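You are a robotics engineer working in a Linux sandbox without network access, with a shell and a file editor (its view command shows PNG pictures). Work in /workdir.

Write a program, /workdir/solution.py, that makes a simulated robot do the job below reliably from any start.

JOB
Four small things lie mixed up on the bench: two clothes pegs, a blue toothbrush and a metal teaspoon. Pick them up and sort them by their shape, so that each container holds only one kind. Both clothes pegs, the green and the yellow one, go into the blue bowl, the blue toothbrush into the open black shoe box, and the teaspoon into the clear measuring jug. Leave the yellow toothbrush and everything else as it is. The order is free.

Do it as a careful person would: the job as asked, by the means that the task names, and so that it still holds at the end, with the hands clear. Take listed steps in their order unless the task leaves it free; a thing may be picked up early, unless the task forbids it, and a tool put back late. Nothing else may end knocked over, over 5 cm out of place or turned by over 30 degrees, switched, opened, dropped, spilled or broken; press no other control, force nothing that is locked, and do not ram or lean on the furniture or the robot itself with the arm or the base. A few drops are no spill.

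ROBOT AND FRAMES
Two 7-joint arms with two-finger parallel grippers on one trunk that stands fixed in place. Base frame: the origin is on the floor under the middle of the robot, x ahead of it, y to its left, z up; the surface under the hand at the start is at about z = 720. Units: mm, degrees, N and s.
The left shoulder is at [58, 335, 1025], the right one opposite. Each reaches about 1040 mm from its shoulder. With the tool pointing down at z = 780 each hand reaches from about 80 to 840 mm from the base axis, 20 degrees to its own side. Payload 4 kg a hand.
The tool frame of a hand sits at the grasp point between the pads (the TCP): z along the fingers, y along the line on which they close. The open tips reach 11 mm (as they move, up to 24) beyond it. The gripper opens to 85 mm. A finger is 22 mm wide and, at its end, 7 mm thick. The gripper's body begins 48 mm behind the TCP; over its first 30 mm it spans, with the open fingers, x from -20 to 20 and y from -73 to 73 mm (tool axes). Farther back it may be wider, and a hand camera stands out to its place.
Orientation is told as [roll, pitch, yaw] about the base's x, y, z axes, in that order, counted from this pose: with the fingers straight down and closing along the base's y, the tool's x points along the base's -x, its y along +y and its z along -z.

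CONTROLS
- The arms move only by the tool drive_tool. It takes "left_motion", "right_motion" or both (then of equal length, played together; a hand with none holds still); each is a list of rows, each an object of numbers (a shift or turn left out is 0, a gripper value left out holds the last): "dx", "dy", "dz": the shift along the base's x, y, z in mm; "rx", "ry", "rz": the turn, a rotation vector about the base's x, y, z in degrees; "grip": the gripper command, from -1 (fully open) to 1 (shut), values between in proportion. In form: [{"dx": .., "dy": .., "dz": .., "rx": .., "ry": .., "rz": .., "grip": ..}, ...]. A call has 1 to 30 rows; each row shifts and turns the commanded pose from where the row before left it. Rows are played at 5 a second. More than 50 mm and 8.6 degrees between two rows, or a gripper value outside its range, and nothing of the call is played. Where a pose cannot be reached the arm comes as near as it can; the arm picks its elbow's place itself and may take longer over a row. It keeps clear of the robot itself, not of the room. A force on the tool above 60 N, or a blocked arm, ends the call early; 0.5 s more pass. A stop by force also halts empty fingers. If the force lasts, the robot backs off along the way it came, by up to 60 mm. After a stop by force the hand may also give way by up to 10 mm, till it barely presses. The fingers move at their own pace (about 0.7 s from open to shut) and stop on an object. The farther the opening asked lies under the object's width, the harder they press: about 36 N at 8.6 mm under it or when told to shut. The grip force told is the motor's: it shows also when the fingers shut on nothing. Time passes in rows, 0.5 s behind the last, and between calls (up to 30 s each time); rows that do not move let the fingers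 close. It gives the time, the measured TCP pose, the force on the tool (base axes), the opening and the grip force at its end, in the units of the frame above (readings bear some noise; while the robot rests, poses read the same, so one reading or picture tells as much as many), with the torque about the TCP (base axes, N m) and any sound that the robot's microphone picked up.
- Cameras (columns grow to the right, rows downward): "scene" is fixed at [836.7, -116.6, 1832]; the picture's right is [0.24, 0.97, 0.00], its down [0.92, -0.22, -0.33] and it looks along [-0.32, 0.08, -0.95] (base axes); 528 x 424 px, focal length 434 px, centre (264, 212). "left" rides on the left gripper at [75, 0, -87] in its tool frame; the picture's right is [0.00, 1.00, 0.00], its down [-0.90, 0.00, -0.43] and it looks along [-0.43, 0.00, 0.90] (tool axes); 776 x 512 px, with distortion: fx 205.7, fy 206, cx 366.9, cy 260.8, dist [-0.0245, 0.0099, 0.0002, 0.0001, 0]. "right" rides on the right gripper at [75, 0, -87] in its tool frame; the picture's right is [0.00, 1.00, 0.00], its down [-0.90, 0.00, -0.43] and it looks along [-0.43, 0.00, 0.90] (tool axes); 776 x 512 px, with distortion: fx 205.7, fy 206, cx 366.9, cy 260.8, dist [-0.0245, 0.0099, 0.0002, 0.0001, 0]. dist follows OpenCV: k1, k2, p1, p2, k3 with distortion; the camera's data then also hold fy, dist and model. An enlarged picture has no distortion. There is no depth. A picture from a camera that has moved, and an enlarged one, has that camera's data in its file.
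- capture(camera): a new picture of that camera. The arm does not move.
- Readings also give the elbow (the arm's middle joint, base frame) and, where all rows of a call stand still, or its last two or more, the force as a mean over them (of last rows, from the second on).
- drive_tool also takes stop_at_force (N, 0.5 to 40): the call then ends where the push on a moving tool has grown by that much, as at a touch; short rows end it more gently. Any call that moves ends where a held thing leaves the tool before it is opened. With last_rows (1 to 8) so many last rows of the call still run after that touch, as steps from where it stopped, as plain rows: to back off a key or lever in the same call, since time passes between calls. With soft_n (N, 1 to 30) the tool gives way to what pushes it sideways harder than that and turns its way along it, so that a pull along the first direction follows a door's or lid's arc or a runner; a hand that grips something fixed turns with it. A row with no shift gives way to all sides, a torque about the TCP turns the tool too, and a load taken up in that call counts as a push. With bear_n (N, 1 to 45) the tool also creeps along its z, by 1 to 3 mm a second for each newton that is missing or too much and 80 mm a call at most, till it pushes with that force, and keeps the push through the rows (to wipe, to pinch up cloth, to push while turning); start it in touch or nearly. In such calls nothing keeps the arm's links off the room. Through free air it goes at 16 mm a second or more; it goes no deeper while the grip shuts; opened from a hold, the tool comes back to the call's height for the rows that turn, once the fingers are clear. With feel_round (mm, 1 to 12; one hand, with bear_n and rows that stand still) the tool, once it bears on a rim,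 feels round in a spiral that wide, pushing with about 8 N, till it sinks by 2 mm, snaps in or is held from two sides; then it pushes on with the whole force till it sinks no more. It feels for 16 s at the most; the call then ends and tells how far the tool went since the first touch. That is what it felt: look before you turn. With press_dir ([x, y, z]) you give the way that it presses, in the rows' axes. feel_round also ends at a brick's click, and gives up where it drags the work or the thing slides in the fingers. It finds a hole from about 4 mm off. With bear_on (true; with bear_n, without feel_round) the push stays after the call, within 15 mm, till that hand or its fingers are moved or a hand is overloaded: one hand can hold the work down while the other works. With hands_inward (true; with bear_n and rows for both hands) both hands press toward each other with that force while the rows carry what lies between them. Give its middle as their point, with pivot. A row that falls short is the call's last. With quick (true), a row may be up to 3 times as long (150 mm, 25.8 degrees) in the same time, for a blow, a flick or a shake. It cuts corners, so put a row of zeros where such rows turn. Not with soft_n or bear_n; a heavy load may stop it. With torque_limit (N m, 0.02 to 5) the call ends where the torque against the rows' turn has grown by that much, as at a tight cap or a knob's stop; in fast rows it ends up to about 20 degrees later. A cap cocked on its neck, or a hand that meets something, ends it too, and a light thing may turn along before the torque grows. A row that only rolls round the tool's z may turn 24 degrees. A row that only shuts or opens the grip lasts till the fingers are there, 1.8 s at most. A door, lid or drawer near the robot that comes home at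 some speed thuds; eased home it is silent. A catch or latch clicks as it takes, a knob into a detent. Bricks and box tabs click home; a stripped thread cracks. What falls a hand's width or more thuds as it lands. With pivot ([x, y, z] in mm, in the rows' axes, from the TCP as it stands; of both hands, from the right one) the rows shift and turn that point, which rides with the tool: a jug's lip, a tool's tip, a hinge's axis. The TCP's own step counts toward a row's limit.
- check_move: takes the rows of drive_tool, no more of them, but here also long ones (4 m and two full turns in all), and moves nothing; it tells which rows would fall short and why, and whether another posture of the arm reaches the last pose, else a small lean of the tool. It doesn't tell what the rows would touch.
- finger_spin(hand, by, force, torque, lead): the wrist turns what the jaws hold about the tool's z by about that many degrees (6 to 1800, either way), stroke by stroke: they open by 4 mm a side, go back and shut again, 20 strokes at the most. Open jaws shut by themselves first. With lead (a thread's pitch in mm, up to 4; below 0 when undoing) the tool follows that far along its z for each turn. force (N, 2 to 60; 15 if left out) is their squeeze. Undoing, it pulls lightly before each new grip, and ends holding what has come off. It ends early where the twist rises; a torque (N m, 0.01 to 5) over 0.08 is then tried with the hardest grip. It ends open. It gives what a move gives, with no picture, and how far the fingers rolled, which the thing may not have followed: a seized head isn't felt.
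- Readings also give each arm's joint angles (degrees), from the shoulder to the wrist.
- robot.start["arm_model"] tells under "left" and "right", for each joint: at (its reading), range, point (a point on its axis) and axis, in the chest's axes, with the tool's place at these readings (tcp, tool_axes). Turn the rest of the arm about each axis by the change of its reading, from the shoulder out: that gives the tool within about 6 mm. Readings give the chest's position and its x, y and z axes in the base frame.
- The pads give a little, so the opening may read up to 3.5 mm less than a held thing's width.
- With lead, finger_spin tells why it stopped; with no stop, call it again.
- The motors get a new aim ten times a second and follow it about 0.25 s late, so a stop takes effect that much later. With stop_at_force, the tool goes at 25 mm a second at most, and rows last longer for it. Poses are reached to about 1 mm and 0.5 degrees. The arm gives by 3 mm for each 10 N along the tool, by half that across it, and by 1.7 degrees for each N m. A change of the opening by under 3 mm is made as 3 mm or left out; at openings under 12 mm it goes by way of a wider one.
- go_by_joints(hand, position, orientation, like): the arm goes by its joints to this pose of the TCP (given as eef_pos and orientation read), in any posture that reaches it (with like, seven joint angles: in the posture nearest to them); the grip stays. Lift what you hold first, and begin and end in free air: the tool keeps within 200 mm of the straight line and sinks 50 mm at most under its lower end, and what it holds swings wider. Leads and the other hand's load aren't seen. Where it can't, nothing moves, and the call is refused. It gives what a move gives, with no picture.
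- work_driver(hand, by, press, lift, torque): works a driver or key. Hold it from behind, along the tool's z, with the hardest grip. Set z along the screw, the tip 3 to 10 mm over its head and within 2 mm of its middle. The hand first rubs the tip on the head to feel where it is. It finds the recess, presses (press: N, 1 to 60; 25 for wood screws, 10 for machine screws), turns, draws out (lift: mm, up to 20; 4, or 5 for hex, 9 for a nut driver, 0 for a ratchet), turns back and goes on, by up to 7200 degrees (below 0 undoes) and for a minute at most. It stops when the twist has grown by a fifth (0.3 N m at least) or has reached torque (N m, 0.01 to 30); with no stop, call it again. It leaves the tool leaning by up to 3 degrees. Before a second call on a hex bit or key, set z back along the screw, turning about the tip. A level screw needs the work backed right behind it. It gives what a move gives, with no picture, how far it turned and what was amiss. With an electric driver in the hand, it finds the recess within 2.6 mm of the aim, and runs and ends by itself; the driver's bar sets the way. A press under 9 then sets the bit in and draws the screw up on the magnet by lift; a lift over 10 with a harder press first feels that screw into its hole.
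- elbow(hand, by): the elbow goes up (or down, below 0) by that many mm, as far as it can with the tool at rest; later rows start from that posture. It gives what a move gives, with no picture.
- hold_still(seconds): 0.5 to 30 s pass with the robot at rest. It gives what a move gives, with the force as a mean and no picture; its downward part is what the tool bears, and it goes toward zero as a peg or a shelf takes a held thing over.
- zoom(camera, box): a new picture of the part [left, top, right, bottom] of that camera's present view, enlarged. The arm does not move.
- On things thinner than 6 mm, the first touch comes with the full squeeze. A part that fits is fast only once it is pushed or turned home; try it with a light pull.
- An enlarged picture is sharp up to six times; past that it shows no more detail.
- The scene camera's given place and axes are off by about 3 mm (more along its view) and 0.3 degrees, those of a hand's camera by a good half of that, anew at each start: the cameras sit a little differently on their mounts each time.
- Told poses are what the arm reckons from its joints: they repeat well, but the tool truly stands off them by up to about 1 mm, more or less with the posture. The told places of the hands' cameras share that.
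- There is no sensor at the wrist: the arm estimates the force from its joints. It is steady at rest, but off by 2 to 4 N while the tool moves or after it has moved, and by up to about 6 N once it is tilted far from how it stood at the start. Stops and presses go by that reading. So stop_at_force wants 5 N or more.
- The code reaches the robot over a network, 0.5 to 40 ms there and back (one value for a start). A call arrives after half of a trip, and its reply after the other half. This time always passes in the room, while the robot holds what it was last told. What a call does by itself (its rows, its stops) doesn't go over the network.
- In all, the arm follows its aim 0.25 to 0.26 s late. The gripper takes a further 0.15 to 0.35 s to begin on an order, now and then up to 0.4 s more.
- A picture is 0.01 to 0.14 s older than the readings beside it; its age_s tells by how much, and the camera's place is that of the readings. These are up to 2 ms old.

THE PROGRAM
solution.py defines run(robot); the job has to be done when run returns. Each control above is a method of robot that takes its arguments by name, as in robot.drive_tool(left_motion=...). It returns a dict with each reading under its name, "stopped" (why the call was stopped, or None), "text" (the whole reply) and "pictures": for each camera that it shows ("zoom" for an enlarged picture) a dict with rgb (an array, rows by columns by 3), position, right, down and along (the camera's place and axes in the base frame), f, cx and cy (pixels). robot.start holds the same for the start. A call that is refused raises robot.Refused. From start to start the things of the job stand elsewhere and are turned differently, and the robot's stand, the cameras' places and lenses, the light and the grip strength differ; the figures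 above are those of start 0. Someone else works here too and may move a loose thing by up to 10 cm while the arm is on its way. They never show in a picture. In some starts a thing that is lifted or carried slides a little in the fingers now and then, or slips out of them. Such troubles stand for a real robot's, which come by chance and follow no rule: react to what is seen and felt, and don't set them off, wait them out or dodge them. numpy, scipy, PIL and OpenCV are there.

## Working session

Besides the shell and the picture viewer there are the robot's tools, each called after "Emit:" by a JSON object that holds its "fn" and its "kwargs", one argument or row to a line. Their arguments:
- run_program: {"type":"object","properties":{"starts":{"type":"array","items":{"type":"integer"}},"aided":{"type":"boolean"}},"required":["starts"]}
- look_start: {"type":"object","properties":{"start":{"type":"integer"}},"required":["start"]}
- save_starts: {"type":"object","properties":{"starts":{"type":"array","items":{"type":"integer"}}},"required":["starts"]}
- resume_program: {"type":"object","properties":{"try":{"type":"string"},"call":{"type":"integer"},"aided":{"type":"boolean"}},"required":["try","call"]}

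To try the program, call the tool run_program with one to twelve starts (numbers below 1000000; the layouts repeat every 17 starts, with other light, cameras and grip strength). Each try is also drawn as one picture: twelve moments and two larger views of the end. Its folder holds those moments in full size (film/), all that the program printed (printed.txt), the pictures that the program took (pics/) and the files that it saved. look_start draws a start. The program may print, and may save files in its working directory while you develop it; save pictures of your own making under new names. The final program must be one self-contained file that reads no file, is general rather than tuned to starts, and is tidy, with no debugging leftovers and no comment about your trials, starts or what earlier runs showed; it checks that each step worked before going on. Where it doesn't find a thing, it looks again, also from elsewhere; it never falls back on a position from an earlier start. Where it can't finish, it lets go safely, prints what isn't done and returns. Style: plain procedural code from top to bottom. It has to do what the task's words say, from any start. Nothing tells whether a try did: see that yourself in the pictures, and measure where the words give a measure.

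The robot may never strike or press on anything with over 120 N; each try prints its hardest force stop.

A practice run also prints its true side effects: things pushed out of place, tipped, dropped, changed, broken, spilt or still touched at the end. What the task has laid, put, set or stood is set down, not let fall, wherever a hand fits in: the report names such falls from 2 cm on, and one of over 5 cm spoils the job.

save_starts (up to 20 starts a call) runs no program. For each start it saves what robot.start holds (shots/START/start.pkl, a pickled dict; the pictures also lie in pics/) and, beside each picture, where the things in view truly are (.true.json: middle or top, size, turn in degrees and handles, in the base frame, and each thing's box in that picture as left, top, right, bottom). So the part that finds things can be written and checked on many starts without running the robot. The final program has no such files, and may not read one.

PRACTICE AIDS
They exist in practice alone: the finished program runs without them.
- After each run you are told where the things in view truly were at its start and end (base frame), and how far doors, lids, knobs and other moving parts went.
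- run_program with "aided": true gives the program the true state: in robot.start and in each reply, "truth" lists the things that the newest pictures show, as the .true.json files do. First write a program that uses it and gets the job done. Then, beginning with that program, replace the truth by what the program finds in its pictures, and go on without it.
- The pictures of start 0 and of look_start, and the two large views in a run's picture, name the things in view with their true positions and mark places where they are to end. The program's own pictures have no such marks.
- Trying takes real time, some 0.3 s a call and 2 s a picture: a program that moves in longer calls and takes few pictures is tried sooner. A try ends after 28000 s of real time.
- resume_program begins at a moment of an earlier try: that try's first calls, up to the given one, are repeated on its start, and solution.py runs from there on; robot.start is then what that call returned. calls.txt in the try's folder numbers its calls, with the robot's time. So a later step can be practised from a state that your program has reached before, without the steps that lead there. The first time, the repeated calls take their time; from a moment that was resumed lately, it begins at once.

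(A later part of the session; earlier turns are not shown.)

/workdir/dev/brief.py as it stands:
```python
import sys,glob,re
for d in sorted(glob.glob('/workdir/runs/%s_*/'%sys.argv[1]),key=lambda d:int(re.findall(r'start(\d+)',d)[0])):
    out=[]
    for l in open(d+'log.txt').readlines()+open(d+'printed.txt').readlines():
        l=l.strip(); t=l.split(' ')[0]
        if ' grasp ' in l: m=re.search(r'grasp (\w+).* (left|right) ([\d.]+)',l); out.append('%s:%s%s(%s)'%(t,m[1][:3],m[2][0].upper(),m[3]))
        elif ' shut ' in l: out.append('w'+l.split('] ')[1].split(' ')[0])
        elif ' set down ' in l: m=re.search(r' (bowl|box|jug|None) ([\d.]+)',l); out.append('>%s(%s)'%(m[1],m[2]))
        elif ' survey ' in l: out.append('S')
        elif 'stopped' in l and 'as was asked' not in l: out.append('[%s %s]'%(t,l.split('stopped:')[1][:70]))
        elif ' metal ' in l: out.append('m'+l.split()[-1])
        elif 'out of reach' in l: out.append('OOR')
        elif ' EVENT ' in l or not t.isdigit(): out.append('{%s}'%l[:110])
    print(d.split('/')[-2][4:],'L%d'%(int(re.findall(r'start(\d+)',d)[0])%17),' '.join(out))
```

Emit:
{"fn": "run_program", "kwargs": {
  "starts": [51,52,53,54,55,56,57,58,59],
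  "aided": true
}}

```text
start 51: the program ran to its end; ended at 233 s after 130 calls; force stops 0; side effects: none; picture: runs/011_start51/film.png
truly, at the start (base frame, mm): clothes peg middle [429.0, 240.0, 725.0], turned 67.0 degrees; rinsing bowl middle [644.0, 263.0, 762.0], turned 7.0 degrees; clothes peg middle [530.0, 142.0, 725.0], turned -169.0 degrees; spare toothbrush middle [438.0, 49.0, 728.0], turned -74.0 degrees; shoe box middle [735.0, -29.0, 778.0], turned 98.0 degrees; teaspoon middle [521.0, 8.0, 727.0], turned 85.0 degrees; measuring jug middle [438.0, -316.0, 792.0], turned -70.0 degrees; peg arm middle [438.0, 244.0, 725.0], turned to -0.0 degrees (shut 0.0, open 13.0); peg arm middle [522.0, 147.0, 725.0], turned to -0.0 degrees (shut 0.0, open 13.0)
truly, at the end (base frame, mm): clothes peg middle [646.0, 260.0, 729.0], turned -121.0 degrees; rinsing bowl middle [644.0, 263.0, 762.0], turned 7.0 degrees; clothes peg middle [634.0, 263.0, 738.0], turned 165.0 degrees; spare toothbrush middle [738.0, -26.0, 732.0], turned -121.0 degrees; shoe box middle [735.0, -29.0, 778.0], turned 98.0 degrees; teaspoon middle [418.0, -310.0, 785.0], turned 29.0 degrees; measuring jug middle [438.0, -316.0, 792.0], turned -70.0 degrees
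truly, parts that move: peg arm turns from 0 (shut) to 13 (open) degrees: -0 at the start, -0 to -0 on the way, -0 at the end; peg arm turns from 0 (shut) to 13 (open) degrees: -0 at the start, -0 to -0 on the way, -0 at the end; peg arm turns from 0 (shut) to 13 (open) degrees: -0 at the start, -0 to -0 on the way, -0 at the end; peg arm turns from 0 (shut) to 13 (open) degrees: -0 at the start, -0 to -0 on the way, -0 at the end; peg arm turns from 0 (shut) to 13 (open) degrees: -0 at the start, -0 to -0 on the way, -0 at the end; peg arm turns from 0 (shut) to 13 (open) degrees: -0 at the start, -0 to -0 on the way, -0 at the end; peg arm turns from 0 (shut) to 13 (open) degrees: -0 at the start, -0 to -0 on the way, -0 at the end; peg arm turns from 0 (shut) to 13 (open) degrees: -0 at the start, -0 to -0 on the way, -0 at the end

start 52: the program ran to its end; ended at 278 s after 145 calls; force stops 0; side effects: none; picture: runs/011_start52/film.png
truly, at the start (base frame, mm): clothes peg middle [471.0, 249.0, 725.0], turned 87.0 degrees; rinsing bowl middle [578.0, 300.0, 762.0], turned 2.0 degrees; clothes peg middle [606.0, 86.0, 725.0], turned 172.0 degrees; spare toothbrush middle [355.0, -11.0, 728.0], turned 105.0 degrees; shoe box middle [670.0, -40.0, 778.0], turned 0.0 degrees; teaspoon middle [390.0, -137.0, 727.0], turned -3.0 degrees; measuring jug middle [409.0, -317.0, 792.0], turned 112.0 degrees; peg arm middle [478.0, 256.0, 725.0], turned to -0.0 degrees (shut 0.0, open 13.0)
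truly, at the end (base frame, mm): clothes peg middle [576.0, 300.0, 729.0], turned 74.0 degrees; rinsing bowl middle [578.0, 300.0, 762.0], turned 2.0 degrees; clothes peg middle [588.0, 304.0, 739.0], turned 11.0 degrees; spare toothbrush middle [667.0, -39.0, 732.0], turned 0.0 degrees; shoe box middle [670.0, -40.0, 778.0], turned 0.0 degrees; teaspoon middle [412.0, -331.0, 775.0], turned 28.0 degrees; measuring jug middle [409.0, -317.0, 792.0], turned 112.0 degrees
truly, parts that move: peg arm turns from 0 (shut) to 13 (open) degrees: -0 at the start, -0 to -0 on the way, -0 at the end; peg arm turns from 0 (shut) to 13 (open) degrees: -0 at the start, -0 to -0 on the way, -0 at the end; peg arm turns from 0 (shut) to 13 (open) degrees: -0 at the start, -0 to -0 on the way, -0 at the end; peg arm turns from 0 (shut) to 13 (open) degrees: 13 at the start, 13 to 13 on the way, 13 at the end; peg arm turns from 0 (shut) to 13 (open) degrees: 13 at the start, 13 to 13 on the way, 13 at the end; peg arm turns from 0 (shut) to 13 (open) degrees: 13 at the start, 13 to 13 on the way, 13 at the end; peg arm turns from 0 (shut) to 13 (open) degrees: 13 at the start, 13 to 13 on the way, 13 at the end; peg arm turns from 0 (shut) to 13 (open) degrees: 13 at the start, 13 to 13 on the way, 13 at the end

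start 53: the program ran to its end; ended at 220 s after 117 calls; force stops 0; side effects: none; picture: runs/011_start53/film.png
truly, at the start (base frame, mm): clothes peg middle [474.0, 67.0, 725.0], turned -177.0 degrees; rinsing bowl middle [510.0, 292.0, 762.0], turned 54.0 degrees; clothes peg middle [333.0, 92.0, 725.0], turned -116.0 degrees; spare toothbrush middle [306.0, -123.0, 728.0], turned -118.0 degrees; shoe box middle [620.0, -90.0, 778.0], turned 0.0 degrees; teaspoon middle [391.0, -160.0, 727.0], turned -85.0 degrees; measuring jug middle [335.0, -488.0, 792.0], turned -158.0 degrees; peg arm middle [467.0, 73.0, 725.0], turned to -0.0 degrees (shut 0.0, open 13.0); peg arm middle [324.0, 88.0, 725.0], turned to -0.0 degrees (shut 0.0, open 13.0); wire drying stand middle [638.0, -435.0, 784.0], turned -90.0 degrees
truly, at the end (base frame, mm): clothes peg middle [511.0, 294.0, 729.0], turned -152.0 degrees; rinsing bowl middle [510.0, 292.0, 762.0], turned 54.0 degrees; clothes peg middle [512.0, 286.0, 738.0], turned -52.0 degrees; spare toothbrush middle [620.0, -90.0, 732.0], turned 179.0 degrees; shoe box middle [620.0, -90.0, 778.0], turned 0.0 degrees; teaspoon middle [346.0, -498.0, 785.0], turned 73.0 degrees; measuring jug middle [335.0, -488.0, 792.0], turned -158.0 degrees
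truly, parts that move: peg arm turns from 0 (shut) to 13 (open) degrees: -0 at the start, -0 to -0 on the way, -0 at the end; peg arm turns from 0 (shut) to 13 (open) degrees: -0 at the start, -0 to -0 on the way, -0 at the end; peg arm turns from 0 (shut) to 13 (open) degrees: -0 at the start, -0 to -0 on the way, -0 at the end; peg arm turns from 0 (shut) to 13 (open) degrees: -0 at the start, -0 to -0 on the way, -0 at the end; peg arm turns from 0 (shut) to 13 (open) degrees: -0 at the start, -0 to -0 on the way, -0 at the end; peg arm turns from 0 (shut) to 13 (open) degrees: -0 at the start, -0 to -0 on the way, -0 at the end; peg arm turns from 0 (shut) to 13 (open) degrees: -0 at the start, -0 to -0 on the way, -0 at the end; peg arm turns from 0 (shut) to 13 (open) degrees: -0 at the start, -0 to -0 on the way, -0 at the end

start 54: the program ran to its end; ended at 242 s after 125 calls; force stops 0; side effects: none; picture: runs/011_start54/film.png
truly, at the start (base frame, mm): clothes peg middle [360.0, 237.0, 725.0], turned -112.0 degrees; rinsing bowl middle [554.0, 321.0, 762.0], turned -60.0 degrees; clothes peg middle [541.0, 140.0, 725.0], turned 139.0 degrees; spare toothbrush middle [364.0, 125.0, 728.0], turned -39.0 degrees; shoe box middle [670.0, -40.0, 778.0], turned 0.0 degrees; teaspoon middle [366.0, -78.0, 727.0], turned 62.0 degrees; measuring jug middle [428.0, -457.0, 792.0], turned -155.0 degrees; peg arm middle [351.0, 233.0, 725.0], turned to -0.0 degrees (shut 0.0, open 13.0); peg arm middle [540.0, 150.0, 725.0], turned to -0.0 degrees (shut 0.0, open 13.0); wire drying stand middle [688.0, -385.0, 784.0], turned -90.0 degrees
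truly, at the end (base frame, mm): clothes peg middle [551.0, 322.0, 729.0], turned 44.0 degrees; rinsing bowl middle [554.0, 321.0, 762.0], turned -60.0 degrees; clothes peg middle [564.0, 315.0, 738.0], turned -75.0 degrees; spare toothbrush middle [672.0, -41.0, 732.0], turned -180.0 degrees; shoe box middle [670.0, -40.0, 778.0], turned 0.0 degrees; teaspoon middle [442.0, -469.0, 785.0], turned 88.0 degrees; measuring jug middle [428.0, -457.0, 792.0], turned -155.0 degrees
truly, parts that move: peg arm turns from 0 (shut) to 13 (open) degrees: -0 at the start, -0 to -0 on the way, -0 at the end; peg arm turns from 0 (shut) to 13 (open) degrees: -0 at the start, -0 to -0 on the way, -0 at the end; peg arm turns from 0 (shut) to 13 (open) degrees: -0 at the start, -0 to -0 on the way, -0 at the end; peg arm turns from 0 (shut) to 13 (open) degrees: -0 at the start, -0 to -0 on the way, -0 at the end; peg arm turns from 0 (shut) to 13 (open) degrees: -0 at the start, -0 to -0 on the way, -0 at the end; peg arm turns from 0 (shut) to 13 (open) degrees: -0 at the start, -0 to -0 on the way, -0 at the end; peg arm turns from 0 (shut) to 13 (open) degrees: -0 at the start, -0 to -0 on the way, -0 at the end; peg arm turns from 0 (shut) to 13 (open) degrees: -0 at the start, -0 to -0 on the way, -0 at the end

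start 55: the program ran to its end; ended at 322 s after 174 calls; force stops 0; side effects: none; picture: runs/011_start55/film.png
truly, at the start (base frame, mm): clothes peg middle [383.0, -108.0, 725.0], turned -90.0 degrees; rinsing bowl middle [433.0, 266.0, 762.0], turned 84.0 degrees; clothes peg middle [422.0, -19.0, 725.0], turned 155.0 degrees; spare toothbrush middle [326.0, 69.0, 728.0], turned -89.0 degrees; shoe box middle [670.0, -40.0, 778.0], turned 0.0 degrees; teaspoon middle [608.0, 97.0, 727.0], turned 174.0 degrees; measuring jug middle [419.0, -333.0, 792.0], turned 25.0 degrees; peg arm middle [377.0, -115.0, 725.0], turned to -0.0 degrees (shut 0.0, open 13.0); wire drying stand middle [688.0, -385.0, 784.0], turned -90.0 degrees
truly, at the end (base frame, mm): clothes peg middle [431.0, 268.0, 729.0], turned -148.0 degrees; rinsing bowl middle [433.0, 266.0, 762.0], turned 84.0 degrees; clothes peg middle [443.0, 260.0, 741.0], turned -58.0 degrees; spare toothbrush middle [669.0, -41.0, 732.0], turned 179.0 degrees; shoe box middle [670.0, -40.0, 778.0], turned 0.0 degrees; teaspoon middle [417.0, -345.0, 782.0], turned 152.0 degrees; measuring jug middle [419.0, -333.0, 792.0], turned 25.0 degrees; peg arm middle [422.0, 270.0, 729.0], turned to -0.0 degrees (shut 0.0, open 13.0)
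truly, parts that move: peg arm turns from 0 (shut) to 13 (open) degrees: -0 at the start, -0 to -0 on the way, -0 at the end; peg arm turns from 0 (shut) to 13 (open) degrees: -0 at the start, -0 to -0 on the way, -0 at the end; peg arm turns from 0 (shut) to 13 (open) degrees: -0 at the start, -0 to -0 on the way, -0 at the end; peg arm turns from 0 (shut) to 13 (open) degrees: -0 at the start, -0 to -0 on the way, 0 at the end; peg arm turns from 0 (shut) to 13 (open) degrees: 0 at the start, 0 to 0 on the way, 0 at the end; peg arm turns from 0 (shut) to 13 (open) degrees: 0 at the start, 0 to 0 on the way, 0 at the end; peg arm turns from 0 (shut) to 13 (open) degrees: 0 at the start, 0 to 0 on the way, 0 at the end; peg arm turns from 0 (shut) to 13 (open) degrees: 0.1 at the start, 0.1 to 0.1 on the way, 0.1 at the end

start 56: the program ran to its end; ended at 275 s after 146 calls; force stops 0; side effects: none; picture: runs/011_start56/film.png
truly, at the start (base frame, mm): clothes peg middle [554.0, 163.0, 725.0], turned -3.0 degrees; rinsing bowl middle [609.0, 351.0, 762.0], turned -161.0 degrees; clothes peg middle [328.0, 246.0, 725.0], turned -87.0 degrees; spare toothbrush middle [433.0, 121.0, 728.0], turned -56.0 degrees; shoe box middle [670.0, 10.0, 778.0], turned 0.0 degrees; teaspoon middle [464.0, -182.0, 727.0], turned 17.0 degrees; measuring jug middle [418.0, -374.0, 792.0], turned 25.0 degrees; peg arm middle [322.0, 239.0, 725.0], turned to -0.0 degrees (shut 0.0, open 13.0)
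truly, at the end (base frame, mm): clothes peg middle [610.0, 351.0, 729.0], turned 93.0 degrees; rinsing bowl middle [609.0, 351.0, 762.0], turned -161.0 degrees; clothes peg middle [619.0, 354.0, 739.0], turned 5.0 degrees; spare toothbrush middle [674.0, 12.0, 732.0], turned -180.0 degrees; shoe box middle [670.0, 10.0, 778.0], turned 0.0 degrees; teaspoon middle [397.0, -397.0, 786.0], turned 61.0 degrees; measuring jug middle [418.0, -374.0, 792.0], turned 25.0 degrees
truly, parts that move: peg arm turns from 0 (shut) to 13 (open) degrees: -0 at the start, -0 to -0 on the way, -0 at the end; peg arm turns from 0 (shut) to 13 (open) degrees: -0 at the start, -0 to -0 on the way, -0 at the end; peg arm turns from 0 (shut) to 13 (open) degrees: -0 at the start, -0 to -0 on the way, -0 at the end; peg arm turns from 0 (shut) to 13 (open) degrees: 1 at the start, 1 to 1 on the way, 1 at the end; peg arm turns from 0 (shut) to 13 (open) degrees: 2.4 at the start, 2.4 to 2.4 on the way, 2.4 at the end; peg arm turns from 0 (shut) to 13 (open) degrees: 2.3 at the start, 2.3 to 2.3 on the way, 2.3 at the end; peg arm turns from 0 (shut) to 13 (open) degrees: 2.4 at the start, 2.4 to 2.4 on the way, 2.4 at the end; peg arm turns from 0 (shut) to 13 (open) degrees: 2.2 at the start, 2.2 to 2.2 on the way, 2.2 at the end

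start 57: the program ran to its end; ended at 221 s after 121 calls; force stops 0; side effects: none; picture: runs/011_start57/film.png
truly, at the start (base frame, mm): clothes peg middle [430.0, 225.0, 725.0], turned 2.0 degrees; rinsing bowl middle [545.0, 470.0, 762.0], turned 178.0 degrees; clothes peg middle [655.0, 168.0, 725.0], turned -20.0 degrees; spare toothbrush middle [360.0, 19.0, 728.0], turned 78.0 degrees; shoe box middle [670.0, 10.0, 778.0], turned 0.0 degrees; teaspoon middle [422.0, -5.0, 727.0], turned -85.0 degrees; measuring jug middle [397.0, -186.0, 792.0], turned -4.0 degrees; wire drying stand middle [688.0, -335.0, 784.0], turned -90.0 degrees; peg arm middle [437.0, 219.0, 725.0], turned to -0.0 degrees (shut 0.0, open 13.0)
truly, at the end (base frame, mm): clothes peg middle [543.0, 472.0, 729.0], turned 45.0 degrees; rinsing bowl middle [545.0, 470.0, 762.0], turned 178.0 degrees; clothes peg middle [552.0, 465.0, 739.0], turned -45.0 degrees; spare toothbrush middle [669.0, 22.0, 731.0], turned 0.0 degrees; shoe box middle [670.0, 10.0, 778.0], turned 0.0 degrees; teaspoon middle [365.0, -193.0, 786.0], turned 31.0 degrees; measuring jug middle [397.0, -186.0, 792.0], turned -4.0 degrees
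truly, parts that move: peg arm turns from 0 (shut) to 13 (open) degrees: -0 at the start, -0 to -0 on the way, -0 at the end; peg arm turns from 0 (shut) to 13 (open) degrees: -0 at the start, -0 to -0 on the way, -0 at the end; peg arm turns from 0 (shut) to 13 (open) degrees: -0 at the start, -0 to -0 on the way, -0 at the end; peg arm turns from 0 (shut) to 13 (open) degrees: -0 at the start, -0 to -0 on the way, -0 at the end; peg arm turns from 0 (shut) to 13 (open) degrees: -0 at the start, -0 to -0 on the way, -0 at the end; peg arm turns from 0 (shut) to 13 (open) degrees: -0 at the start, -0 to -0 on the way, -0 at the end; peg arm turns from 0 (shut) to 13 (open) degrees: -0 at the start, -0 to -0 on the way, -0 at the end; peg arm turns from 0 (shut) to 13 (open) degrees: -0 at the start, -0 to -0 on the way, -0 at the end

start 58: the program ran to its end; ended at 267 s after 150 calls; force stops 0; side effects: none; picture: runs/011_start58/film.png
truly, at the start (base frame, mm): clothes peg middle [426.0, 235.0, 725.0], turned -119.0 degrees; rinsing bowl middle [562.0, 402.0, 762.0], turned -33.0 degrees; clothes peg middle [501.0, 157.0, 725.0], turned -73.0 degrees; spare toothbrush middle [407.0, -137.0, 728.0], turned 57.0 degrees; shoe box middle [720.0, -40.0, 778.0], turned 0.0 degrees; teaspoon middle [447.0, 81.0, 727.0], turned 8.0 degrees; measuring jug middle [464.0, -394.0, 792.0], turned 127.0 degrees; peg arm middle [417.0, 232.0, 725.0], turned to -0.0 degrees (shut 0.0, open 13.0); peg arm middle [497.0, 148.0, 725.0], turned to -0.0 degrees (shut 0.0, open 13.0)
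truly, at the end (base frame, mm): clothes peg middle [561.0, 405.0, 729.0], turned 45.0 degrees; rinsing bowl middle [562.0, 402.0, 762.0], turned -33.0 degrees; clothes peg middle [551.0, 407.0, 738.0], turned 106.0 degrees; spare toothbrush middle [719.0, -30.0, 731.0], turned -1.0 degrees; shoe box middle [720.0, -40.0, 778.0], turned 0.0 degrees; teaspoon middle [473.0, -430.0, 788.0], turned 90.0 degrees; measuring jug middle [464.0, -394.0, 792.0], turned 127.0 degrees
truly, parts that move: peg arm turns from 0 (shut) to 13 (open) degrees: -0 at the start, -0 to -0 on the way, -0 at the end; peg arm turns from 0 (shut) to 13 (open) degrees: -0 at the start, -0 to -0 on the way, -0 at the end; peg arm turns from 0 (shut) to 13 (open) degrees: -0 at the start, -0 to -0 on the way, -0 at the end; peg arm turns from 0 (shut) to 13 (open) degrees: -0 at the start, -0 to -0 on the way, -0 at the end; peg arm turns from 0 (shut) to 13 (open) degrees: -0 at the start, -0 to -0 on the way, -0 at the end; peg arm turns from 0 (shut) to 13 (open) degrees: -0 at the start, -0 to -0 on the way, -0 at the end; peg arm turns from 0 (shut) to 13 (open) degrees: -0 at the start, -0 to -0 on the way, -0 at the end; peg arm turns from 0 (shut) to 13 (open) degrees: -0 at the start, -0 to -0 on the way, -0 at the end

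start 59: the program ran to its end; ended at 306 s after 168 calls; force stops 0; side effects: none; picture: runs/011_start59/film.png
truly, at the start (base frame, mm): clothes peg middle [588.0, 66.0, 725.0], turned -87.0 degrees; rinsing bowl middle [508.0, 378.0, 762.0], turned 98.0 degrees; clothes peg middle [540.0, 54.0, 725.0], turned -75.0 degrees; spare toothbrush middle [316.0, -108.0, 728.0], turned -91.0 degrees; shoe box middle [670.0, -90.0, 778.0], turned 0.0 degrees; teaspoon middle [445.0, -247.0, 727.0], turned 25.0 degrees; measuring jug middle [376.0, -429.0, 792.0], turned 166.0 degrees
truly, at the end (base frame, mm): clothes peg middle [505.0, 377.0, 729.0], turned 75.0 degrees; rinsing bowl middle [508.0, 378.0, 762.0], turned 98.0 degrees; clothes peg middle [516.0, 377.0, 739.0], turned -14.0 degrees; spare toothbrush middle [670.0, -84.0, 732.0], turned -180.0 degrees; shoe box middle [670.0, -90.0, 778.0], turned 0.0 degrees; teaspoon middle [386.0, -450.0, 785.0], turned 75.0 degrees; measuring jug middle [376.0, -429.0, 792.0], turned 166.0 degrees
truly, parts that move: peg arm turns from 0 (shut) to 13 (open) degrees: -0 at the start, -0 to -0 on the way, -0 at the end; peg arm turns from 0 (shut) to 13 (open) degrees: -0 at the start, -0 to -0 on the way, -0 at the end; peg arm turns from 0 (shut) to 13 (open) degrees: -0 at the start, -0 to -0 on the way, -0 at the end; peg arm turns from 0 (shut) to 13 (open) degrees: -0 at the start, -0 to -0 on the way, -0 at the end; peg arm turns from 0 (shut) to 13 (open) degrees: -0 at the start, -0 to -0 on the way, -0 at the end; peg arm turns from 0 (shut) to 13 (open) degrees: -0 at the start, -0 to -0 on the way, -0 at the end; peg arm turns from 0 (shut) to 13 (open) degrees: -0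 at the start, -0 to -0 on the way, -0 at the end; peg arm turns from 0 (shut) to 13 (open) degrees: -0 at the start, -0 to -0 on the way, -0 at the end
```

```bash
cd /workdir && python3 dev/brief.py 011; grep -h inhand runs/011_start51/log.txt | head -5; for s in 51 52 53 54 55 56 57 58 59; do echo "-- $s"; grep -h inhand runs/011_start$s/log.txt | sed -E 's/ \{.*//; s/inhand //; s/ peg//' | awk '{k=$2; if(k!=p){printf "\n%s", $0} else {sub(/ exp.* w/," w"); $2=""; printf " |%s",$0}; p=k}' | cut -c1-260; echo; done
```

```text
start51 L0 S 22:greL(0.0) {35 EVENT doubt [0. 0.]} 43:greL(0.8) w13.7 >bowl(1.5) 88:yelL(0.0) w13.7 >bowl(6.5) 148:tooR(0.0) w12.5 >box(2.3) 191:teaR(0.0) w8.2 >jug(6.3) m1536.0 S
start52 L1 S 24:greL(6.6) w11.6 >bowl(1.8) 64:yelL(6.9) w72.0 >None(0.6) 112:yelL(2.0) {126 EVENT doubt [0.37 0. ]} 131:yelL(1.9) w13.6 >bowl(6.5) 192:tooR(0.0) w12.0 >box(0.0) OOR 238:teaR(2.0) w8.0 >jug(9.8) m1369.0 S
start53 L2 S 24:greL(3.2) w13.5 >bowl(1.2) 66:yelL(0.0) w13.5 >bowl(5.8) 129:tooR(0.0) w12.5 >box(0.0) 170:teaR(1.1) w8.5 >jug(7.3) m1282.0 S
start54 L3 S 21:greL(0.0) w13.6 >bowl(0.8) S 81:yelL(0.6) w13.6 >bowl(6.5) 147:tooR(0.0) w12.2 >box(0.0) 193:teaR(1.5) w8.0 >jug(6.8) m1305.0 S
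start55 L4 S 23:greL(0.0) {40 EVENT doubt [0. 1.]} 48:greL(1.7) w13.6 >bowl(1.2) 89:yelL(0.8) w13.6 [112  stopped in row 9 (left hand): the held thing left the tool; the comma] {112 EVENT lost or stuck 0.0} S 128:yelL(0.0) w10.0 >bowl(5.8) 188:tooR(0.0) w12.4 >box(0.0) 233:teaR(15.3) w6.0 >None(0.5) {254 EVENT short t: 254.1 / left_eef_pos: [300.5, 429.6, 1130.0] / left_orientation: [0.2, -0.4, 65.1] / left_c} [260  stopped in row 11 (right hand): the held thing left the tool; the com] {260 EVENT lost or stuck 0.0} S 278:teaL(0.0) w8.4 >jug(6.8) m969.0 S
start56 L5 S 24:greL(5.0) w13.7 >bowl(2.0) 68:yelL(0.0) w13.7 >bowl(6.5) 129:tooR(0.0) w12.3 >box(1.0) 175:teaR(2.9) w6.8 >None(0.5) 208:teaR(0.0) w8.0 >jug(6.3) m1408.0 S S S
start57 L6 S 21:greL(0.0) w13.7 >bowl(2.6) 62:yelL(3.0) w13.9 >bowl(5.7) 130:tooR(0.0) w12.0 >box(1.0) 178:teaL(0.0) w7.9 >jug(6.3) m1506.0 S
start58 L7 S 21:greL(0.0) {38 EVENT doubt [0. 0.]} 45:greL(0.0) w13.5 >bowl(1.9) 83:yelL(0.0) w13.5 >bowl(6.5) 145:tooR(0.0) w12.5 [166  stopped in row 5 (right hand): the held thing left the tool; the comm] {166 EVENT lost or stuck 0.0} S 181:tooR(0.0) w12.0 >box(1.0) 219:teaR(0.0) w8.3 >jug(6.3) m1256.0 S
start59 L8 S 23:greL(1.8) {37 EVENT doubt [0. 0.]} 45:greL(1.5) w13.6 >bowl(1.5) 90:yelL(1.5) {104 EVENT doubt [0.56 0. ]} 109:yelL(1.5) w13.6 >bowl(4.5) 164:tooR(0.0) w12.2 >box(0.0) 208:teaR(4.0) {219 EVENT doubt [1. 1.]} 225:teaR(4.0) w8.0 >None(0.3) 258:teaR(0.0) w8.0 >jug(6.6) m1313.0 S
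63 inhand green peg [-0.4 2.5 21.6] exp [ 0.5 0. 27. ] w 13.7 {size: [72.0, 9.0, 10.0], yaw: 58.0, tilt: 0, foot_top_z: [720.0, 730.0]}
66 inhand green peg [-0.6 1.3 21.5] exp [ 0.5 0. 27. ] w 13.7 {size: [72.0, 9.0, 10.0], yaw: 60.0, tilt: 12, foot_top_z: [895.0, 920.0]}
72 inhand green peg [-2.8 2. 21.9] exp [ 0.5 0. 27. ] w 13.7 {size: [72.0, 9.0, 10.0], yaw: -120.0, tilt: 12, foot_top_z: [895.0, 920.0]}
80 inhand green peg [-2.2 2.9 22. ] exp [ 0.5 0. 27. ] w 13.7 {size: [72.0, 9.0, 10.0], yaw: -120.0, tilt: 12, foot_top_z: [725.0, 749.0]}
105 inhand yellow peg [ 0.3 2.7 19.4] exp [ 0. 0. 24.7] w 13.7 {size: [72.0, 9.0, 10.0], yaw: -169.0, tilt: 1, foot_top_z: [720.0, 730.0]}
-- 51

63 green [-0.4 2.5 21.6] exp [ 0.5 0. 27. ] w 13.7 |66  [-0.6 1.3 21.5] w 13.7 |72  [-2.8 2. 21.9] w 13.7 |80  [-2.2 2.9 22. ] w 13.7
105 yellow [ 0.3 2.7 19.4] exp [ 0. 0. 24.7] w 13.7 |112  [ 0.4 2.4 19.8] w 13.7 |120  [ 0.1 2.9 19.1] w 13.7 |127  [-0.1 2.3 19. ] w 13.7
169 toothbrush [ 0.3 -0. 16.7] exp [ 0. 0. 24.8] w 12.5 |172  [ 0.7 0. 16.9] w 12.1 |175  [ 0.6 -0.4 17.5] w 12.1 |182  [ 0.5 -0.4 17.8] w 12.1
207 teaspoon [19.3 0.4 40.7] exp [15.2 -0. 46.8] w 8.2 |212  [19.3 -0.2 41. ] w 8.2 |217  [19.1 0.1 41.2] w 8.2 |224  [19. -0.1 40.5] w 8.2

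-- 52

42 green [ 9.7 -2.6 30. ] exp [ 5.2 0. 34.9] w 11.6 |46  [10.1 -2.3 30.6] w 11.6 |48  [ 9.8 -2.5 30.8] w 11.6 |55  [ 9.7 -1.9 30.8] w 11.6
85 yellow [ 3.5 -0.6 16.2] exp [-1.7 0. 20. ] w 72.0 |98  [ 3.4 -0.1 16.9] w 72.0 |106  [ 4.1 -0.1 17.3] w 72.0 |145  [ 0.5 -2.8 19.1] w 13.6 |155  [ 0. -2.5 21.7] w 13.6 |165  [ 0.4 -2.3 21.5] w 13.6 |172  [ 0.6 -2.5 21.6] w 13.6
213 toothbrush [-1.3 -0.1 16. ] exp [ 0. 0. 24.8] w 12.0 |217  [-1.6 0.2 16.1] w 12.0 |221  [-2.8 0.1 17. ] w 12.0 |229  [-2.5 0.4 16.8] w 12.0
254 teaspoon [22.7 -0.4 36.8] exp [18.8 -0. 43.5] w 8.0 |258  [23.2 0.4 37.5] w 8.0 |263  [22.4 0.2 36.7] w 8.0 |269  [22.3 0.4 37.4] w 8.0

-- 53

43 green [ 0. 2.3 23.2] exp [-1.7 0. 28.5] w 13.5 |47  [ 0.6 2.2 23.8] w 13.5 |50  [ 0.8 2.5 23.4] w 13.5 |57  [ 0.8 2.1 23.2] w 13.5
85 yellow [-0.4 -2.1 19.6] exp [ 0. 0. 24.7] w 13.5 |95  [-0.6 -2.5 19.2] w 13.5 |104  [-0.9 -2.4 18.8] w 13.5 |111  [-0.9 -2.2 19.1] w 13.5
148 toothbrush [-0.4 -0.3 16.3] exp [ 0. 0. 24.8] w 12.5 |152  [ 0.2 -0.7 16.9] w 12.5 |155  [-0.8 -0.2 16.9] w 12.5 |162  [-0.2 -0.5 16.9] w 12.5
187 teaspoon [20.5 0.4 41.5] exp [15.2 -0. 46.8] w 8.5 |192  [20.6 0.3 41.9] w 8.5 |199  [20.2 0. 41.6] w 8.5 |206  [21.3 0.6 41.5] w 8.5

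-- 54

42 green [-0.1 -2.4 19.2] exp [ 0. 0. 24.7] w 13.6 |45  [ 0.4 -3.1 19.4] w 13.6 |51  [-0.9 -1.4 19.3] w 13.6 |58  [-0.7 -1.8 19.3] w 13.6
98 yellow [ 1.3 2.9 19. ] exp [ 0. 0. 24.7] w 13.6 |107  [ 0.8 2.6 18.8] w 13.6 |118  [-0.7 2.7 18.5] w 13.6 |125  [-0.4 2.1 18.7] w 13.6
168 toothbrush [ 0.3 -0.3 17. ] exp [ 0. 0. 24.8] w 12.2 |172  [ 0.5 0.1 17.7] w 12.2 |176  [ 0.2 0.1 17.7] w 12.2 |184  [ 0.1 -0.2 17.8] w 12.2
208 teaspoon [18.9 1. 40.2] exp [15.2 -0. 46.8] w 8.0 |216  [19. 1.3 41.4] w 8.0 |222  [19.5 0.9 40.8] w 8.0 |229  [19.6 0.4 40.6] w 8.0

-- 55

67 green [-1.3 1.7 23.8] exp [ 1.7 -0. 28.5] w 13.6 |71  [-1.1 1.5 23.5] w 13.6 |73  [-1.7 2.1 23.5] w 13.6 |80  [-1.2 2.3 24.1] w 13.6
106 yellow [ 0.3 2.4 21.5] exp [-0.5 0. 27. ] w 13.6 |146  [ 0.3 -0.1 15.3] w 10.0 |155  [ 0.6 0.5 14.1] w 10.0 |164  [ 0.9 0.4 13.7] w 10.0 |171  [ 1.3 0.4 13.9] w 10.0
208 toothbrush [-0.6 0.6 16.3] exp [ 0. 0. 24.8] w 12.4 |212  [-1.6 -0.6 16.9] w 12.4 |216  [ 0.5 0.9 16.1] w 12.4 |224  [ 0.6 1.6 16.4] w 12.4
248 teaspoon [-3.9 1.3 22. ] exp [-10.5 0. 30. ] w 6.0 |255  [-5.2 0.3 21.1] w 6.0 |260  [-41. -2.4 85.7] w 0.0 |294  [21.8 1.2 42.7] w 8.4 |298  [21.4 0.4 42.6] w 8.4 |303  [21.7 0.5 42.4] w 8.4 |310  [22.2 -0.4 42.1] w 8.0

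-- 56

43 green [-0.9 -1.8 26.3] exp [-4.7 0. 30.1] w 13.7 |47  [-0.4 -2.9 26.8] w 13.7 |52  [-0.2 -2.5 27.2] w 13.7 |59  [-0.4 -2.5 26.4] w 13.7
87 yellow [-0.4 -2.4 19.3] exp [ 0. 0. 24.7] w 13.7 |95  [ 0.2 -2.7 19.5] w 13.7 |102  [-0.3 -2. 19. ] w 13.7 |109  [-0.5 -2.4 19.4] w 13.7
152 toothbrush [ 0.4 -0.9 15.6] exp [ 0. 0. 24.8] w 12.3 |155  [ 0.5 -0.7 15.6] w 12.3 |159  [-0.2 -0.8 16.2] w 12.3 |166  [-0.6 -0.7 16.5] w 12.3
190 teaspoon [ 5.1 -1.7 25.5] exp [ 1.8 -0. 32.9] w 6.8 |194  [ 5.3 -1.7 25.7] w 6.8 |202  [ 5.6 -1.7 25.5] w 6.8 |223  [20. -1.9 39.7] w 8.0 |229  [17.8 -0.5 40.2] w 8.0 |234  [18. -0.6 39.3] w 8.0 |241  [18.5 -0.3 39.5] w 8.0

-- 57

39 green [ 1.3 -1.7 19. ] exp [ 0. 0. 24.7] w 13.7 |43  [ 0.8 -2.6 19. ] w 13.7 |45  [ 0.5 -2. 19.1] w 13.7 |52  [ 1. -2.4 19.8] w 13.7
81 yellow [ 1.8 -2. 22.7] exp [-1.7 0. 28.5] w 13.9 |89  [ 0.6 -1.9 22.4] w 13.7 |97  [ 0.8 -2.1 23. ] w 13.7 |104  [ 0.5 -2.1 23.1] w 13.7
150 toothbrush [-2.2 -0. 16.2] exp [ 0. 0. 24.8] w 12.0 |153  [-1. -0. 17.1] w 12.0 |157  [-1.5 0.5 17. ] w 12.0 |164  [-1.9 0.2 16.9] w 12.0
194 teaspoon [19.4 -0.8 41. ] exp [15.2 -0. 46.8] w 7.9 |199  [19.1 -0.5 41.1] w 7.9 |205  [19.4 -0.6 41. ] w 7.9 |212  [20.2 -0.4 41. ] w 7.9

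-- 58

60 green [ 0. -2.1 19.5] exp [ 0. 0. 24.7] w 13.5 |65  [-0.7 -1.9 20.7] w 13.5 |67  [-1.2 -0.9 20.5] w 13.5 |74  [-1.1 -1. 20.2] w 13.5
101 yellow [ 0. -2. 19.6] exp [ 0. 0. 24.7] w 13.5 |110  [-0.9 -1.6 19.4] w 13.5 |117  [-1.5 -2.6 18.6] w 13.5 |124  [-1.8 -2. 19.6] w 13.5
165 toothbrush [ 0.8 -0.2 16.5] exp [ 0. 0. 24.8] w 12.5 |197  [-0.5 0.9 16.2] w 12.0 |201  [-0.6 1.2 16.6] w 12.0 |203  [-0.3 0.5 16.9] w 12.0 |210  [-0.2 -0.1 16.3] w 12.0
237 teaspoon [21.6 -1.1 42.4] exp [15.2 -0. 46.8] w 8.3 |243  [14.7 -0.2 40.1] w 8.1 |249  [14.3 0.1 40.7] w 8.1 |256  [14.7 0.4 40.7] w 8.1

-- 59

65 green [-0.8 -2.1 23.2] exp [-1.7 0. 28.5] w 13.6 |69  [-0.6 -2.6 23.3] w 13.6 |74  [-0.9 -2.5 23. ] w 13.6 |81  [-0.4 -2.3 23.6] w 13.6
125 yellow [-0.2 -2.2 23.4] exp [-1.7 0. 28.5] w 13.6 |132  [-1.2 -2.5 22.7] w 13.6 |137  [-1. -1.8 23. ] w 13.6 |144  [-0.8 -2.4 23.3] w 13.6
184 toothbrush [-0.3 0.1 16.3] exp [ 0. 0. 24.8] w 12.2 |187  [-0.1 0.4 16.7] w 12.2 |191  [-0. 0.2 17. ] w 12.2 |199  [-0. -0. 16.3] w 12.2
240 teaspoon [24.4 0.7 17.2] exp [26. -0. 24.8] w 8.0 |245  [24.1 0.2 16.9] w 8.0 |253  [23.9 0.6 17.6] w 8.0 |273  [18.9 -0.4 40.4] w 8.0 |280  [19.5 -0.6 40.4] w 8.0 |287  [19.2 -0.2 39.9] w 8.0 |294  [19.2 -0.3 40.1] w 8.0
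```

```bash
cd /workdir && grep -v inhand runs/011_start55/log.txt | awk '$1>=228 && $1<=280' | cut -c1-330; echo; grep -v inhand runs/011_start56/log.txt | awk '$1>=241' | cut -c1-420; echo; grep -v inhand runs/011_start54/log.txt | awk '$1>=58 && $1<=80' | cut -c1-420
```

```text
228 right travel [ 606. -41. 930. -180. 0. 0.] off [-0.1 0.5 0.1] J [-136.3, -53.6, -131.9, 54.1, -37.2, 85.0, -6.4] w 24.4
228 refit box [669.5 -40.7 0.2] [672. -39.4 -0.1] [0.71 0.69]
228 around [670. -41.] {toothbrush: (([668.5, -39.9, 179.5]), 0.87)}
228 hands teaspoon {left: 19.159521151367795, right: 17.092122748895484}
233 right travel [ 541. 96. 930. -180. 0. 0.] off [ 0.6 -0.1 -0.7] J [-125.7, -57.3, -132.7, 44.7, -37.9, 89.1, -23.2] w 24.4
233 refit box [672. -39.4 -0.1] [671.2 -39.1 0.2] [0.85 0.63]
233 around [605. 96.] {green peg: (([ 447.1, 283.4, -145. ]), 0.32), teaspoon: (([607.1, 97.4, 175. ]), 0.73)}
233 grasp teaspoon right 15.3 (0, 23.0, -6, -15.0, 16.0, 32.0, 0.0, 5.6, 18)
238 right travel [ 603. 107. 930. -195. -24. -26.] off [-0. -0.2 -0.1] J [-117.9, -71.6, -115.4, 25.0, -24.3, 91.8, -52.2] w 24.4
245 still [1. 0.] True
247 touch [ 0.6 2.5 -3.2] 0.2
248 shut [-0.3 2.5 -4.4] 6.0 [-0.6, 2.0, 7.3]
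248 direct []
248 set down teaspoon None 0.5 (372.0, -75.0, 240.0, 0.0, 0.0, 68)
254 right travel [ 369. -81. 936. -120. 28. -16.] off [ 0.1 -3.1 -4.2] J [-142.0, -8.1, -159.3, 134.3, -63.2, 26.4, 97.2] w 6.0
254 EVENT short t: 254.1 / left_eef_pos: [300.5, 429.6, 1130.0] / left_orientation: [0.2, -0.4, 65.1] / left_contact_force: [-0.1, -0.9, 0.6] / left_wrist_torque: [0.25, -0.11, -0.09] / left_gripper_width: 27.2 / left_finger_force: 0.0 / left_joint angles: [21.6, -10.8, 34.9, 98.9, 6.6, 89.9, 127.8] / left_elbow: [-6.9, 364.0, 1
255 right travel [ 369. -81. 930. -120. 28. -16.] off [-0.2 0.2 -0.4] J [-142.1, -8.7, -159.4, 134.3, -64.7, 26.6, 98.4] w 6.0
260 right stopped: stopped in row 11 (right hand): the held thing left the tool; the commanded pose is now the measured one [368.6, -80.9, 821.3] [-1.2, 0.8, 2.0]
260 lowered [ 0.1 0.1 70.3] 0.0 [-1.2, 0.8, 2.0]
260 EVENT lost or stuck 0.0
266 right travel [ 300. -430. 1130. -65. 0. 0.] off [0.5 0.3 0.2] J [-118.2, 18.5, -117.5, 96.5, 16.2, 92.2, 115.0] w 22.8
266 survey {bowl: ([433., 267., 0.]), box: ([671., -39., 0.]), jug: ([ 403., -340., 0.]), rack: ([ 684., -363., 90.])} {green peg: (([425., 268., 30.]), 0.98), yellow peg: (([435., 262., -55.]), 0.96), toothbrush: (([666., -42., 179.]), 0.86), teaspoon: (([370., -71., 239.]), 0.65)}
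266 hands teaspoon {left: 3.791609816423626, right: 3.930252537304481}
278 left travel [401. -16. 930. 60. 0. 0.] off [ 0.6 -0.5 0. ] J [48.7, 30.1, 5.2, 88.3, -2.8, 62.1, 77.0] w 27.2
278 around [370. -71.] {teaspoon: (([372.9, -68.7, 240. ]), 0.67)}
278 grasp teaspoon left 0.0 (0, 35.0, -26, 0.0, 0.0, -40.0, 180.0, 6.3, 36)

241 lowered [-0.1 -1.2 0.7] 8.0 [0.8, 0.5, -1.1]
246 right travel [ 343. -380. 930. -180. 0. 0.] off [-0.1 0.3 -0.3] J [-28.7, 7.5, -20.4, 123.4, 3.5, 49.7, 5.8] w 18.8
246 refit jug [ 406.3 -380.2 0. ] [ 405.6 -380.4 0. ] [0.79 0.28]
246 metal 1408.0
246 around [ 406. -380.] {teaspoon: (([ 405.6, -380.4, 0. ]), 0)}
250 right travel [ 300. -430. 1130. -65. 0. 0.] off [ 0. -0.1 -0.8] J [-36.3, -7.3, -11.4, 97.7, -1.2, 89.5, 140.6] w 18.8
250 survey {bowl: ([609., 351., 0.]), box: ([672., 10., -0.]), jug: ([ 406., -380., 0.]), rack: ([ 688., -333., 90.])} {green peg: (([612., 352., -87.]), 0.98), yellow peg: (([735., 603., 180.]), 0.91), toothbrush: (([ 675., 13., -180.]), 0.87), teaspoon: (([ 406., -380., 0.]), 0)}
250 hands yellow peg {left: 3.555705445072097, right: 54.400279820647775}
262 left travel [690. 558. 930. 225. 0. 0.] off [-1.1 0.5 0.1] J [-11.8, 58.9, 31.3, 34.6, -26.2, 90.8, -16.2] w 27.6
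262 around [735. 603.] {}
268 left travel [ 300. 430. 1130. 65. 0. 0.] off [ 0.3 -0.4 -0.5] J [-11.3, -7.7, 9.7, 98.2, 1.3, 89.5, 136.2] w 27.6
268 survey {bowl: ([609., 351., 0.]), box: ([672., 10., -0.]), jug: ([ 406., -380., 0.]), rack: ([ 688., -333., 90.])} {green peg: (([612., 352., -87.]), 0.98), toothbrush: (([ 675., 13., -180.]), 0.87), teaspoon: (([ 406., -380., 0.]), 0), yellow peg: (([625., 354., 178.]), 0.88)}
268 survey {bowl: ([609., 351., 0.]), box: ([672., 10., -0.]), jug: ([ 406., -380., 0.]), rack: ([ 688., -333., 90.])} {green peg: (([612., 352., -87.]), 0.98), toothbrush: (([ 675., 13., -180.]), 0.87), teaspoon: (([ 406., -380., 0.]), 0), yellow peg: (([625., 354., 178.]), 0.88)}

58 lowered [ 0. 0.2 -0.4] 13.6 [0.1, 0.3, 0.9]
64 left travel [509. 276. 930. 225. 0. 0.] off [0.1 0.1 0.3] J [22.0, 26.5, 22.0, 96.2, -11.0, 59.3, -41.3] w 27.6
64 refit bowl [553.8 321. 0. ] [554. 323. 0.] [0.83 0.41]
64 around [554. 321.] {green peg: (([ 553.6, 322. , -134.6]), 0.98)}
64 hands yellow peg {left: 3.280725700274015, right: 54.12001213590446}
67 left travel [705. 509. 930. 225. 0. 0.] off [ 0.3 0.5 -0.8] J [-10.3, 58.0, 20.3, 34.7, -17.0, 89.1, -23.2] w 27.6
67 around [768. 559.] {}
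73 left travel [ 300. 430. 1130. 65. 0. 0.] off [-1.2 0.1 0. ] J [-23.6, -7.9, -0.4, 98.2, -0.1, 89.3, 138.1] w 27.6
73 survey {bowl: ([554., 323., 0.]), box: ([668., -42., -0.]), jug: ([ 437., -450., 0.]), rack: ([ 683., -374., 89.])} {toothbrush: (([364., 127., -39.]), 0.85), teaspoon: (([364., -76., 61.]), 0.69), green peg: (([ 554., 322., -135.]), 0.98), yellow peg: (([523., 158., -47.]), 0.29)}
73 hands yellow peg {left: 2.480725700274015, right: 4.120012135904457}
```

View /workdir/runs/011_start55/film.png

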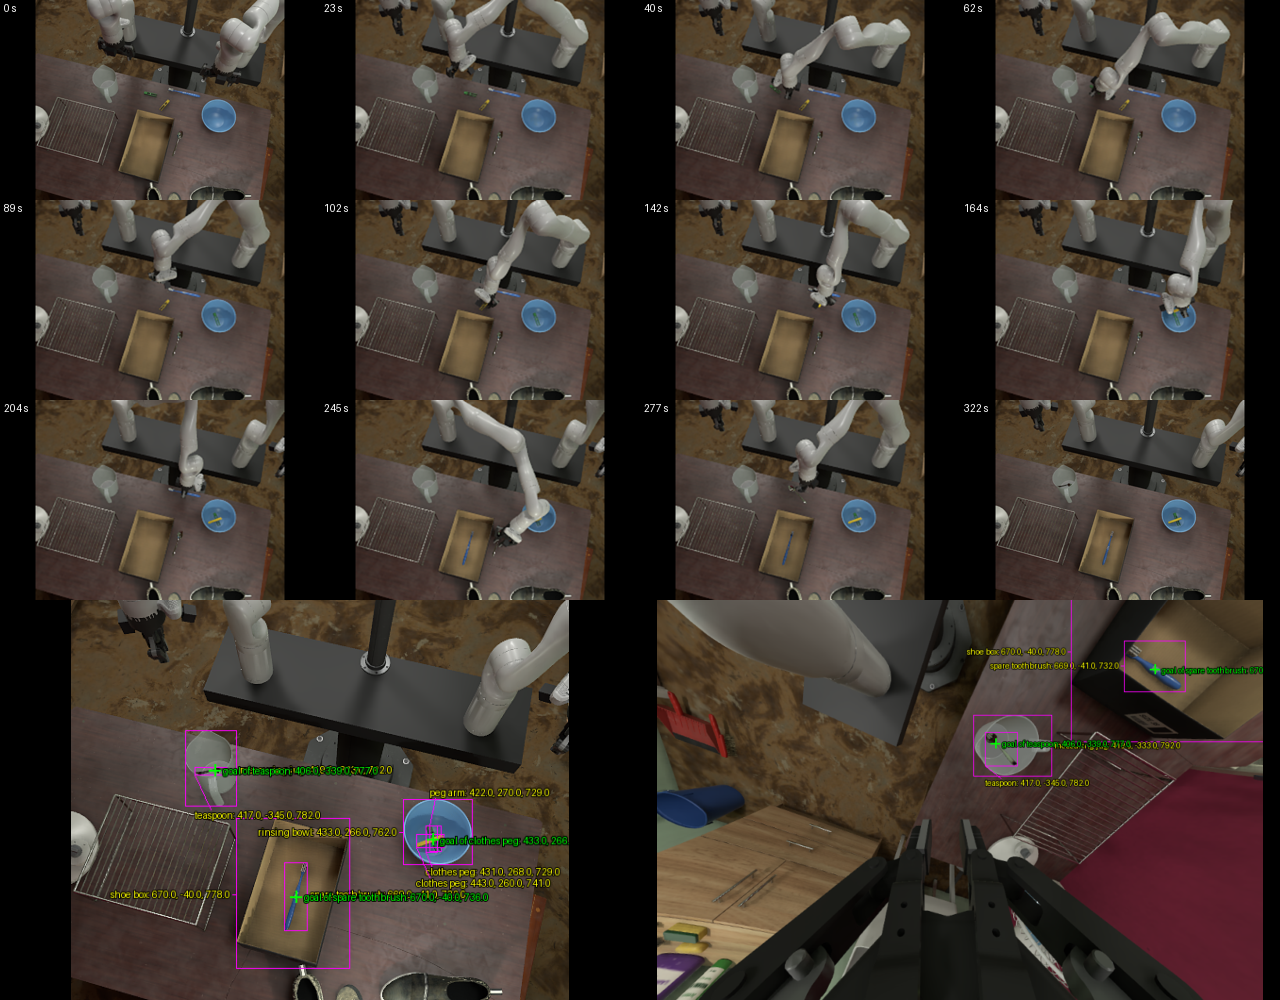

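```bash
cd /workdir && ls runs/011_start56/pics | tail -22 | tr '\n' ' '; echo; ls runs/011_start54/pics | sed -n '14,30p' | tr '\n' ' '; cat dev/mont.py
```

```text
159_zoom.json 159_zoom.png 161_left.json 161_left.png 162_zoom.json 162_zoom.png 165_zoom.json 165_zoom.png 166_zoom.json 166_zoom.png 167_zoom.json 167_zoom.png 168_zoom.json 168_zoom.png 169_zoom.json 169_zoom.png 170_zoom.json 170_zoom.png 171_zoom.json 171_zoom.png 172_zoom.json 172_zoom.png 
007_zoom.png 010_left.json 010_left.png 011_zoom.json 011_zoom.png 014_left.json 014_left.png 015_zoom.json 015_zoom.png 016_left.json 016_left.png 017_zoom.json 017_zoom.png 024_left.json 024_left.png 028_left.json 028_left.png import sys,cv2,numpy as np
def mont(ims,cols,out,scale=1.0):
    h=max(i.shape[0] for i in ims); w=max(i.shape[1] for i in ims)
    P=[]
    for i in ims:
        if i.ndim==2: i=cv2.cvtColor(i,cv2.COLOR_GRAY2BGR)
        c=np.zeros((h,w,3),np.uint8); c[:i.shape[0],:i.shape[1]]=i; P.append(c)
    while len(P)%cols: P.append(np.zeros((h,w,3),np.uint8))
    m=np.vstack([np.hstack(P[i:i+cols]) for i in range(0,len(P),cols)])
    if scale!=1: m=cv2.resize(m,None,fx=scale,fy=scale,interpolation=cv2.INTER_AREA)
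    cv2.imwrite(out,m)
if __name__=='__main__':
    out,cols,scale=sys.argv[1],int(sys.argv[2]),float(sys.argv[3])
    ims=[]
    for f in sys.argv[4:]:
        i=cv2.imread(f); cv2.putText(i,'/'.join(f.split('/')[-3:]).replace('pics/',''),(4,16),0,0.5,(0,255,255),1); ims.append(i)
    mont(ims,cols,out,scale)
```

```bash
cd /workdir && ls runs/011_start54/pics/*.png | sed -n '14,22p' | tr '\n' ' '; python3 dev/mont.py /tmp/m.png 2 0.75 runs/011_start56/pics/161_left.png runs/011_start56/pics/159_zoom.png runs/011_start54/pics/036_left.png runs/011_start54/pics/037_zoom.png 2>&1 | tail -1
```

```text
runs/011_start54/pics/024_left.png runs/011_start54/pics/028_left.png runs/011_start54/pics/031_left.png runs/011_start54/pics/035_left.png runs/011_start54/pics/038_left.png runs/011_start54/pics/043_left.png runs/011_start54/pics/044_zoom.png runs/011_start54/pics/046_left.png runs/011_start54/pics/047_zoom.png AttributeError: 'NoneType' object has no attribute 'shape'
```

```bash
cd /workdir && python3 dev/mont.py /tmp/m.png 2 0.75 runs/011_start56/pics/161_left.png runs/011_start56/pics/159_zoom.png runs/011_start54/pics/043_left.png runs/011_start54/pics/046_left.png 2>&1 | tail -1
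```

```text
(no output)
```

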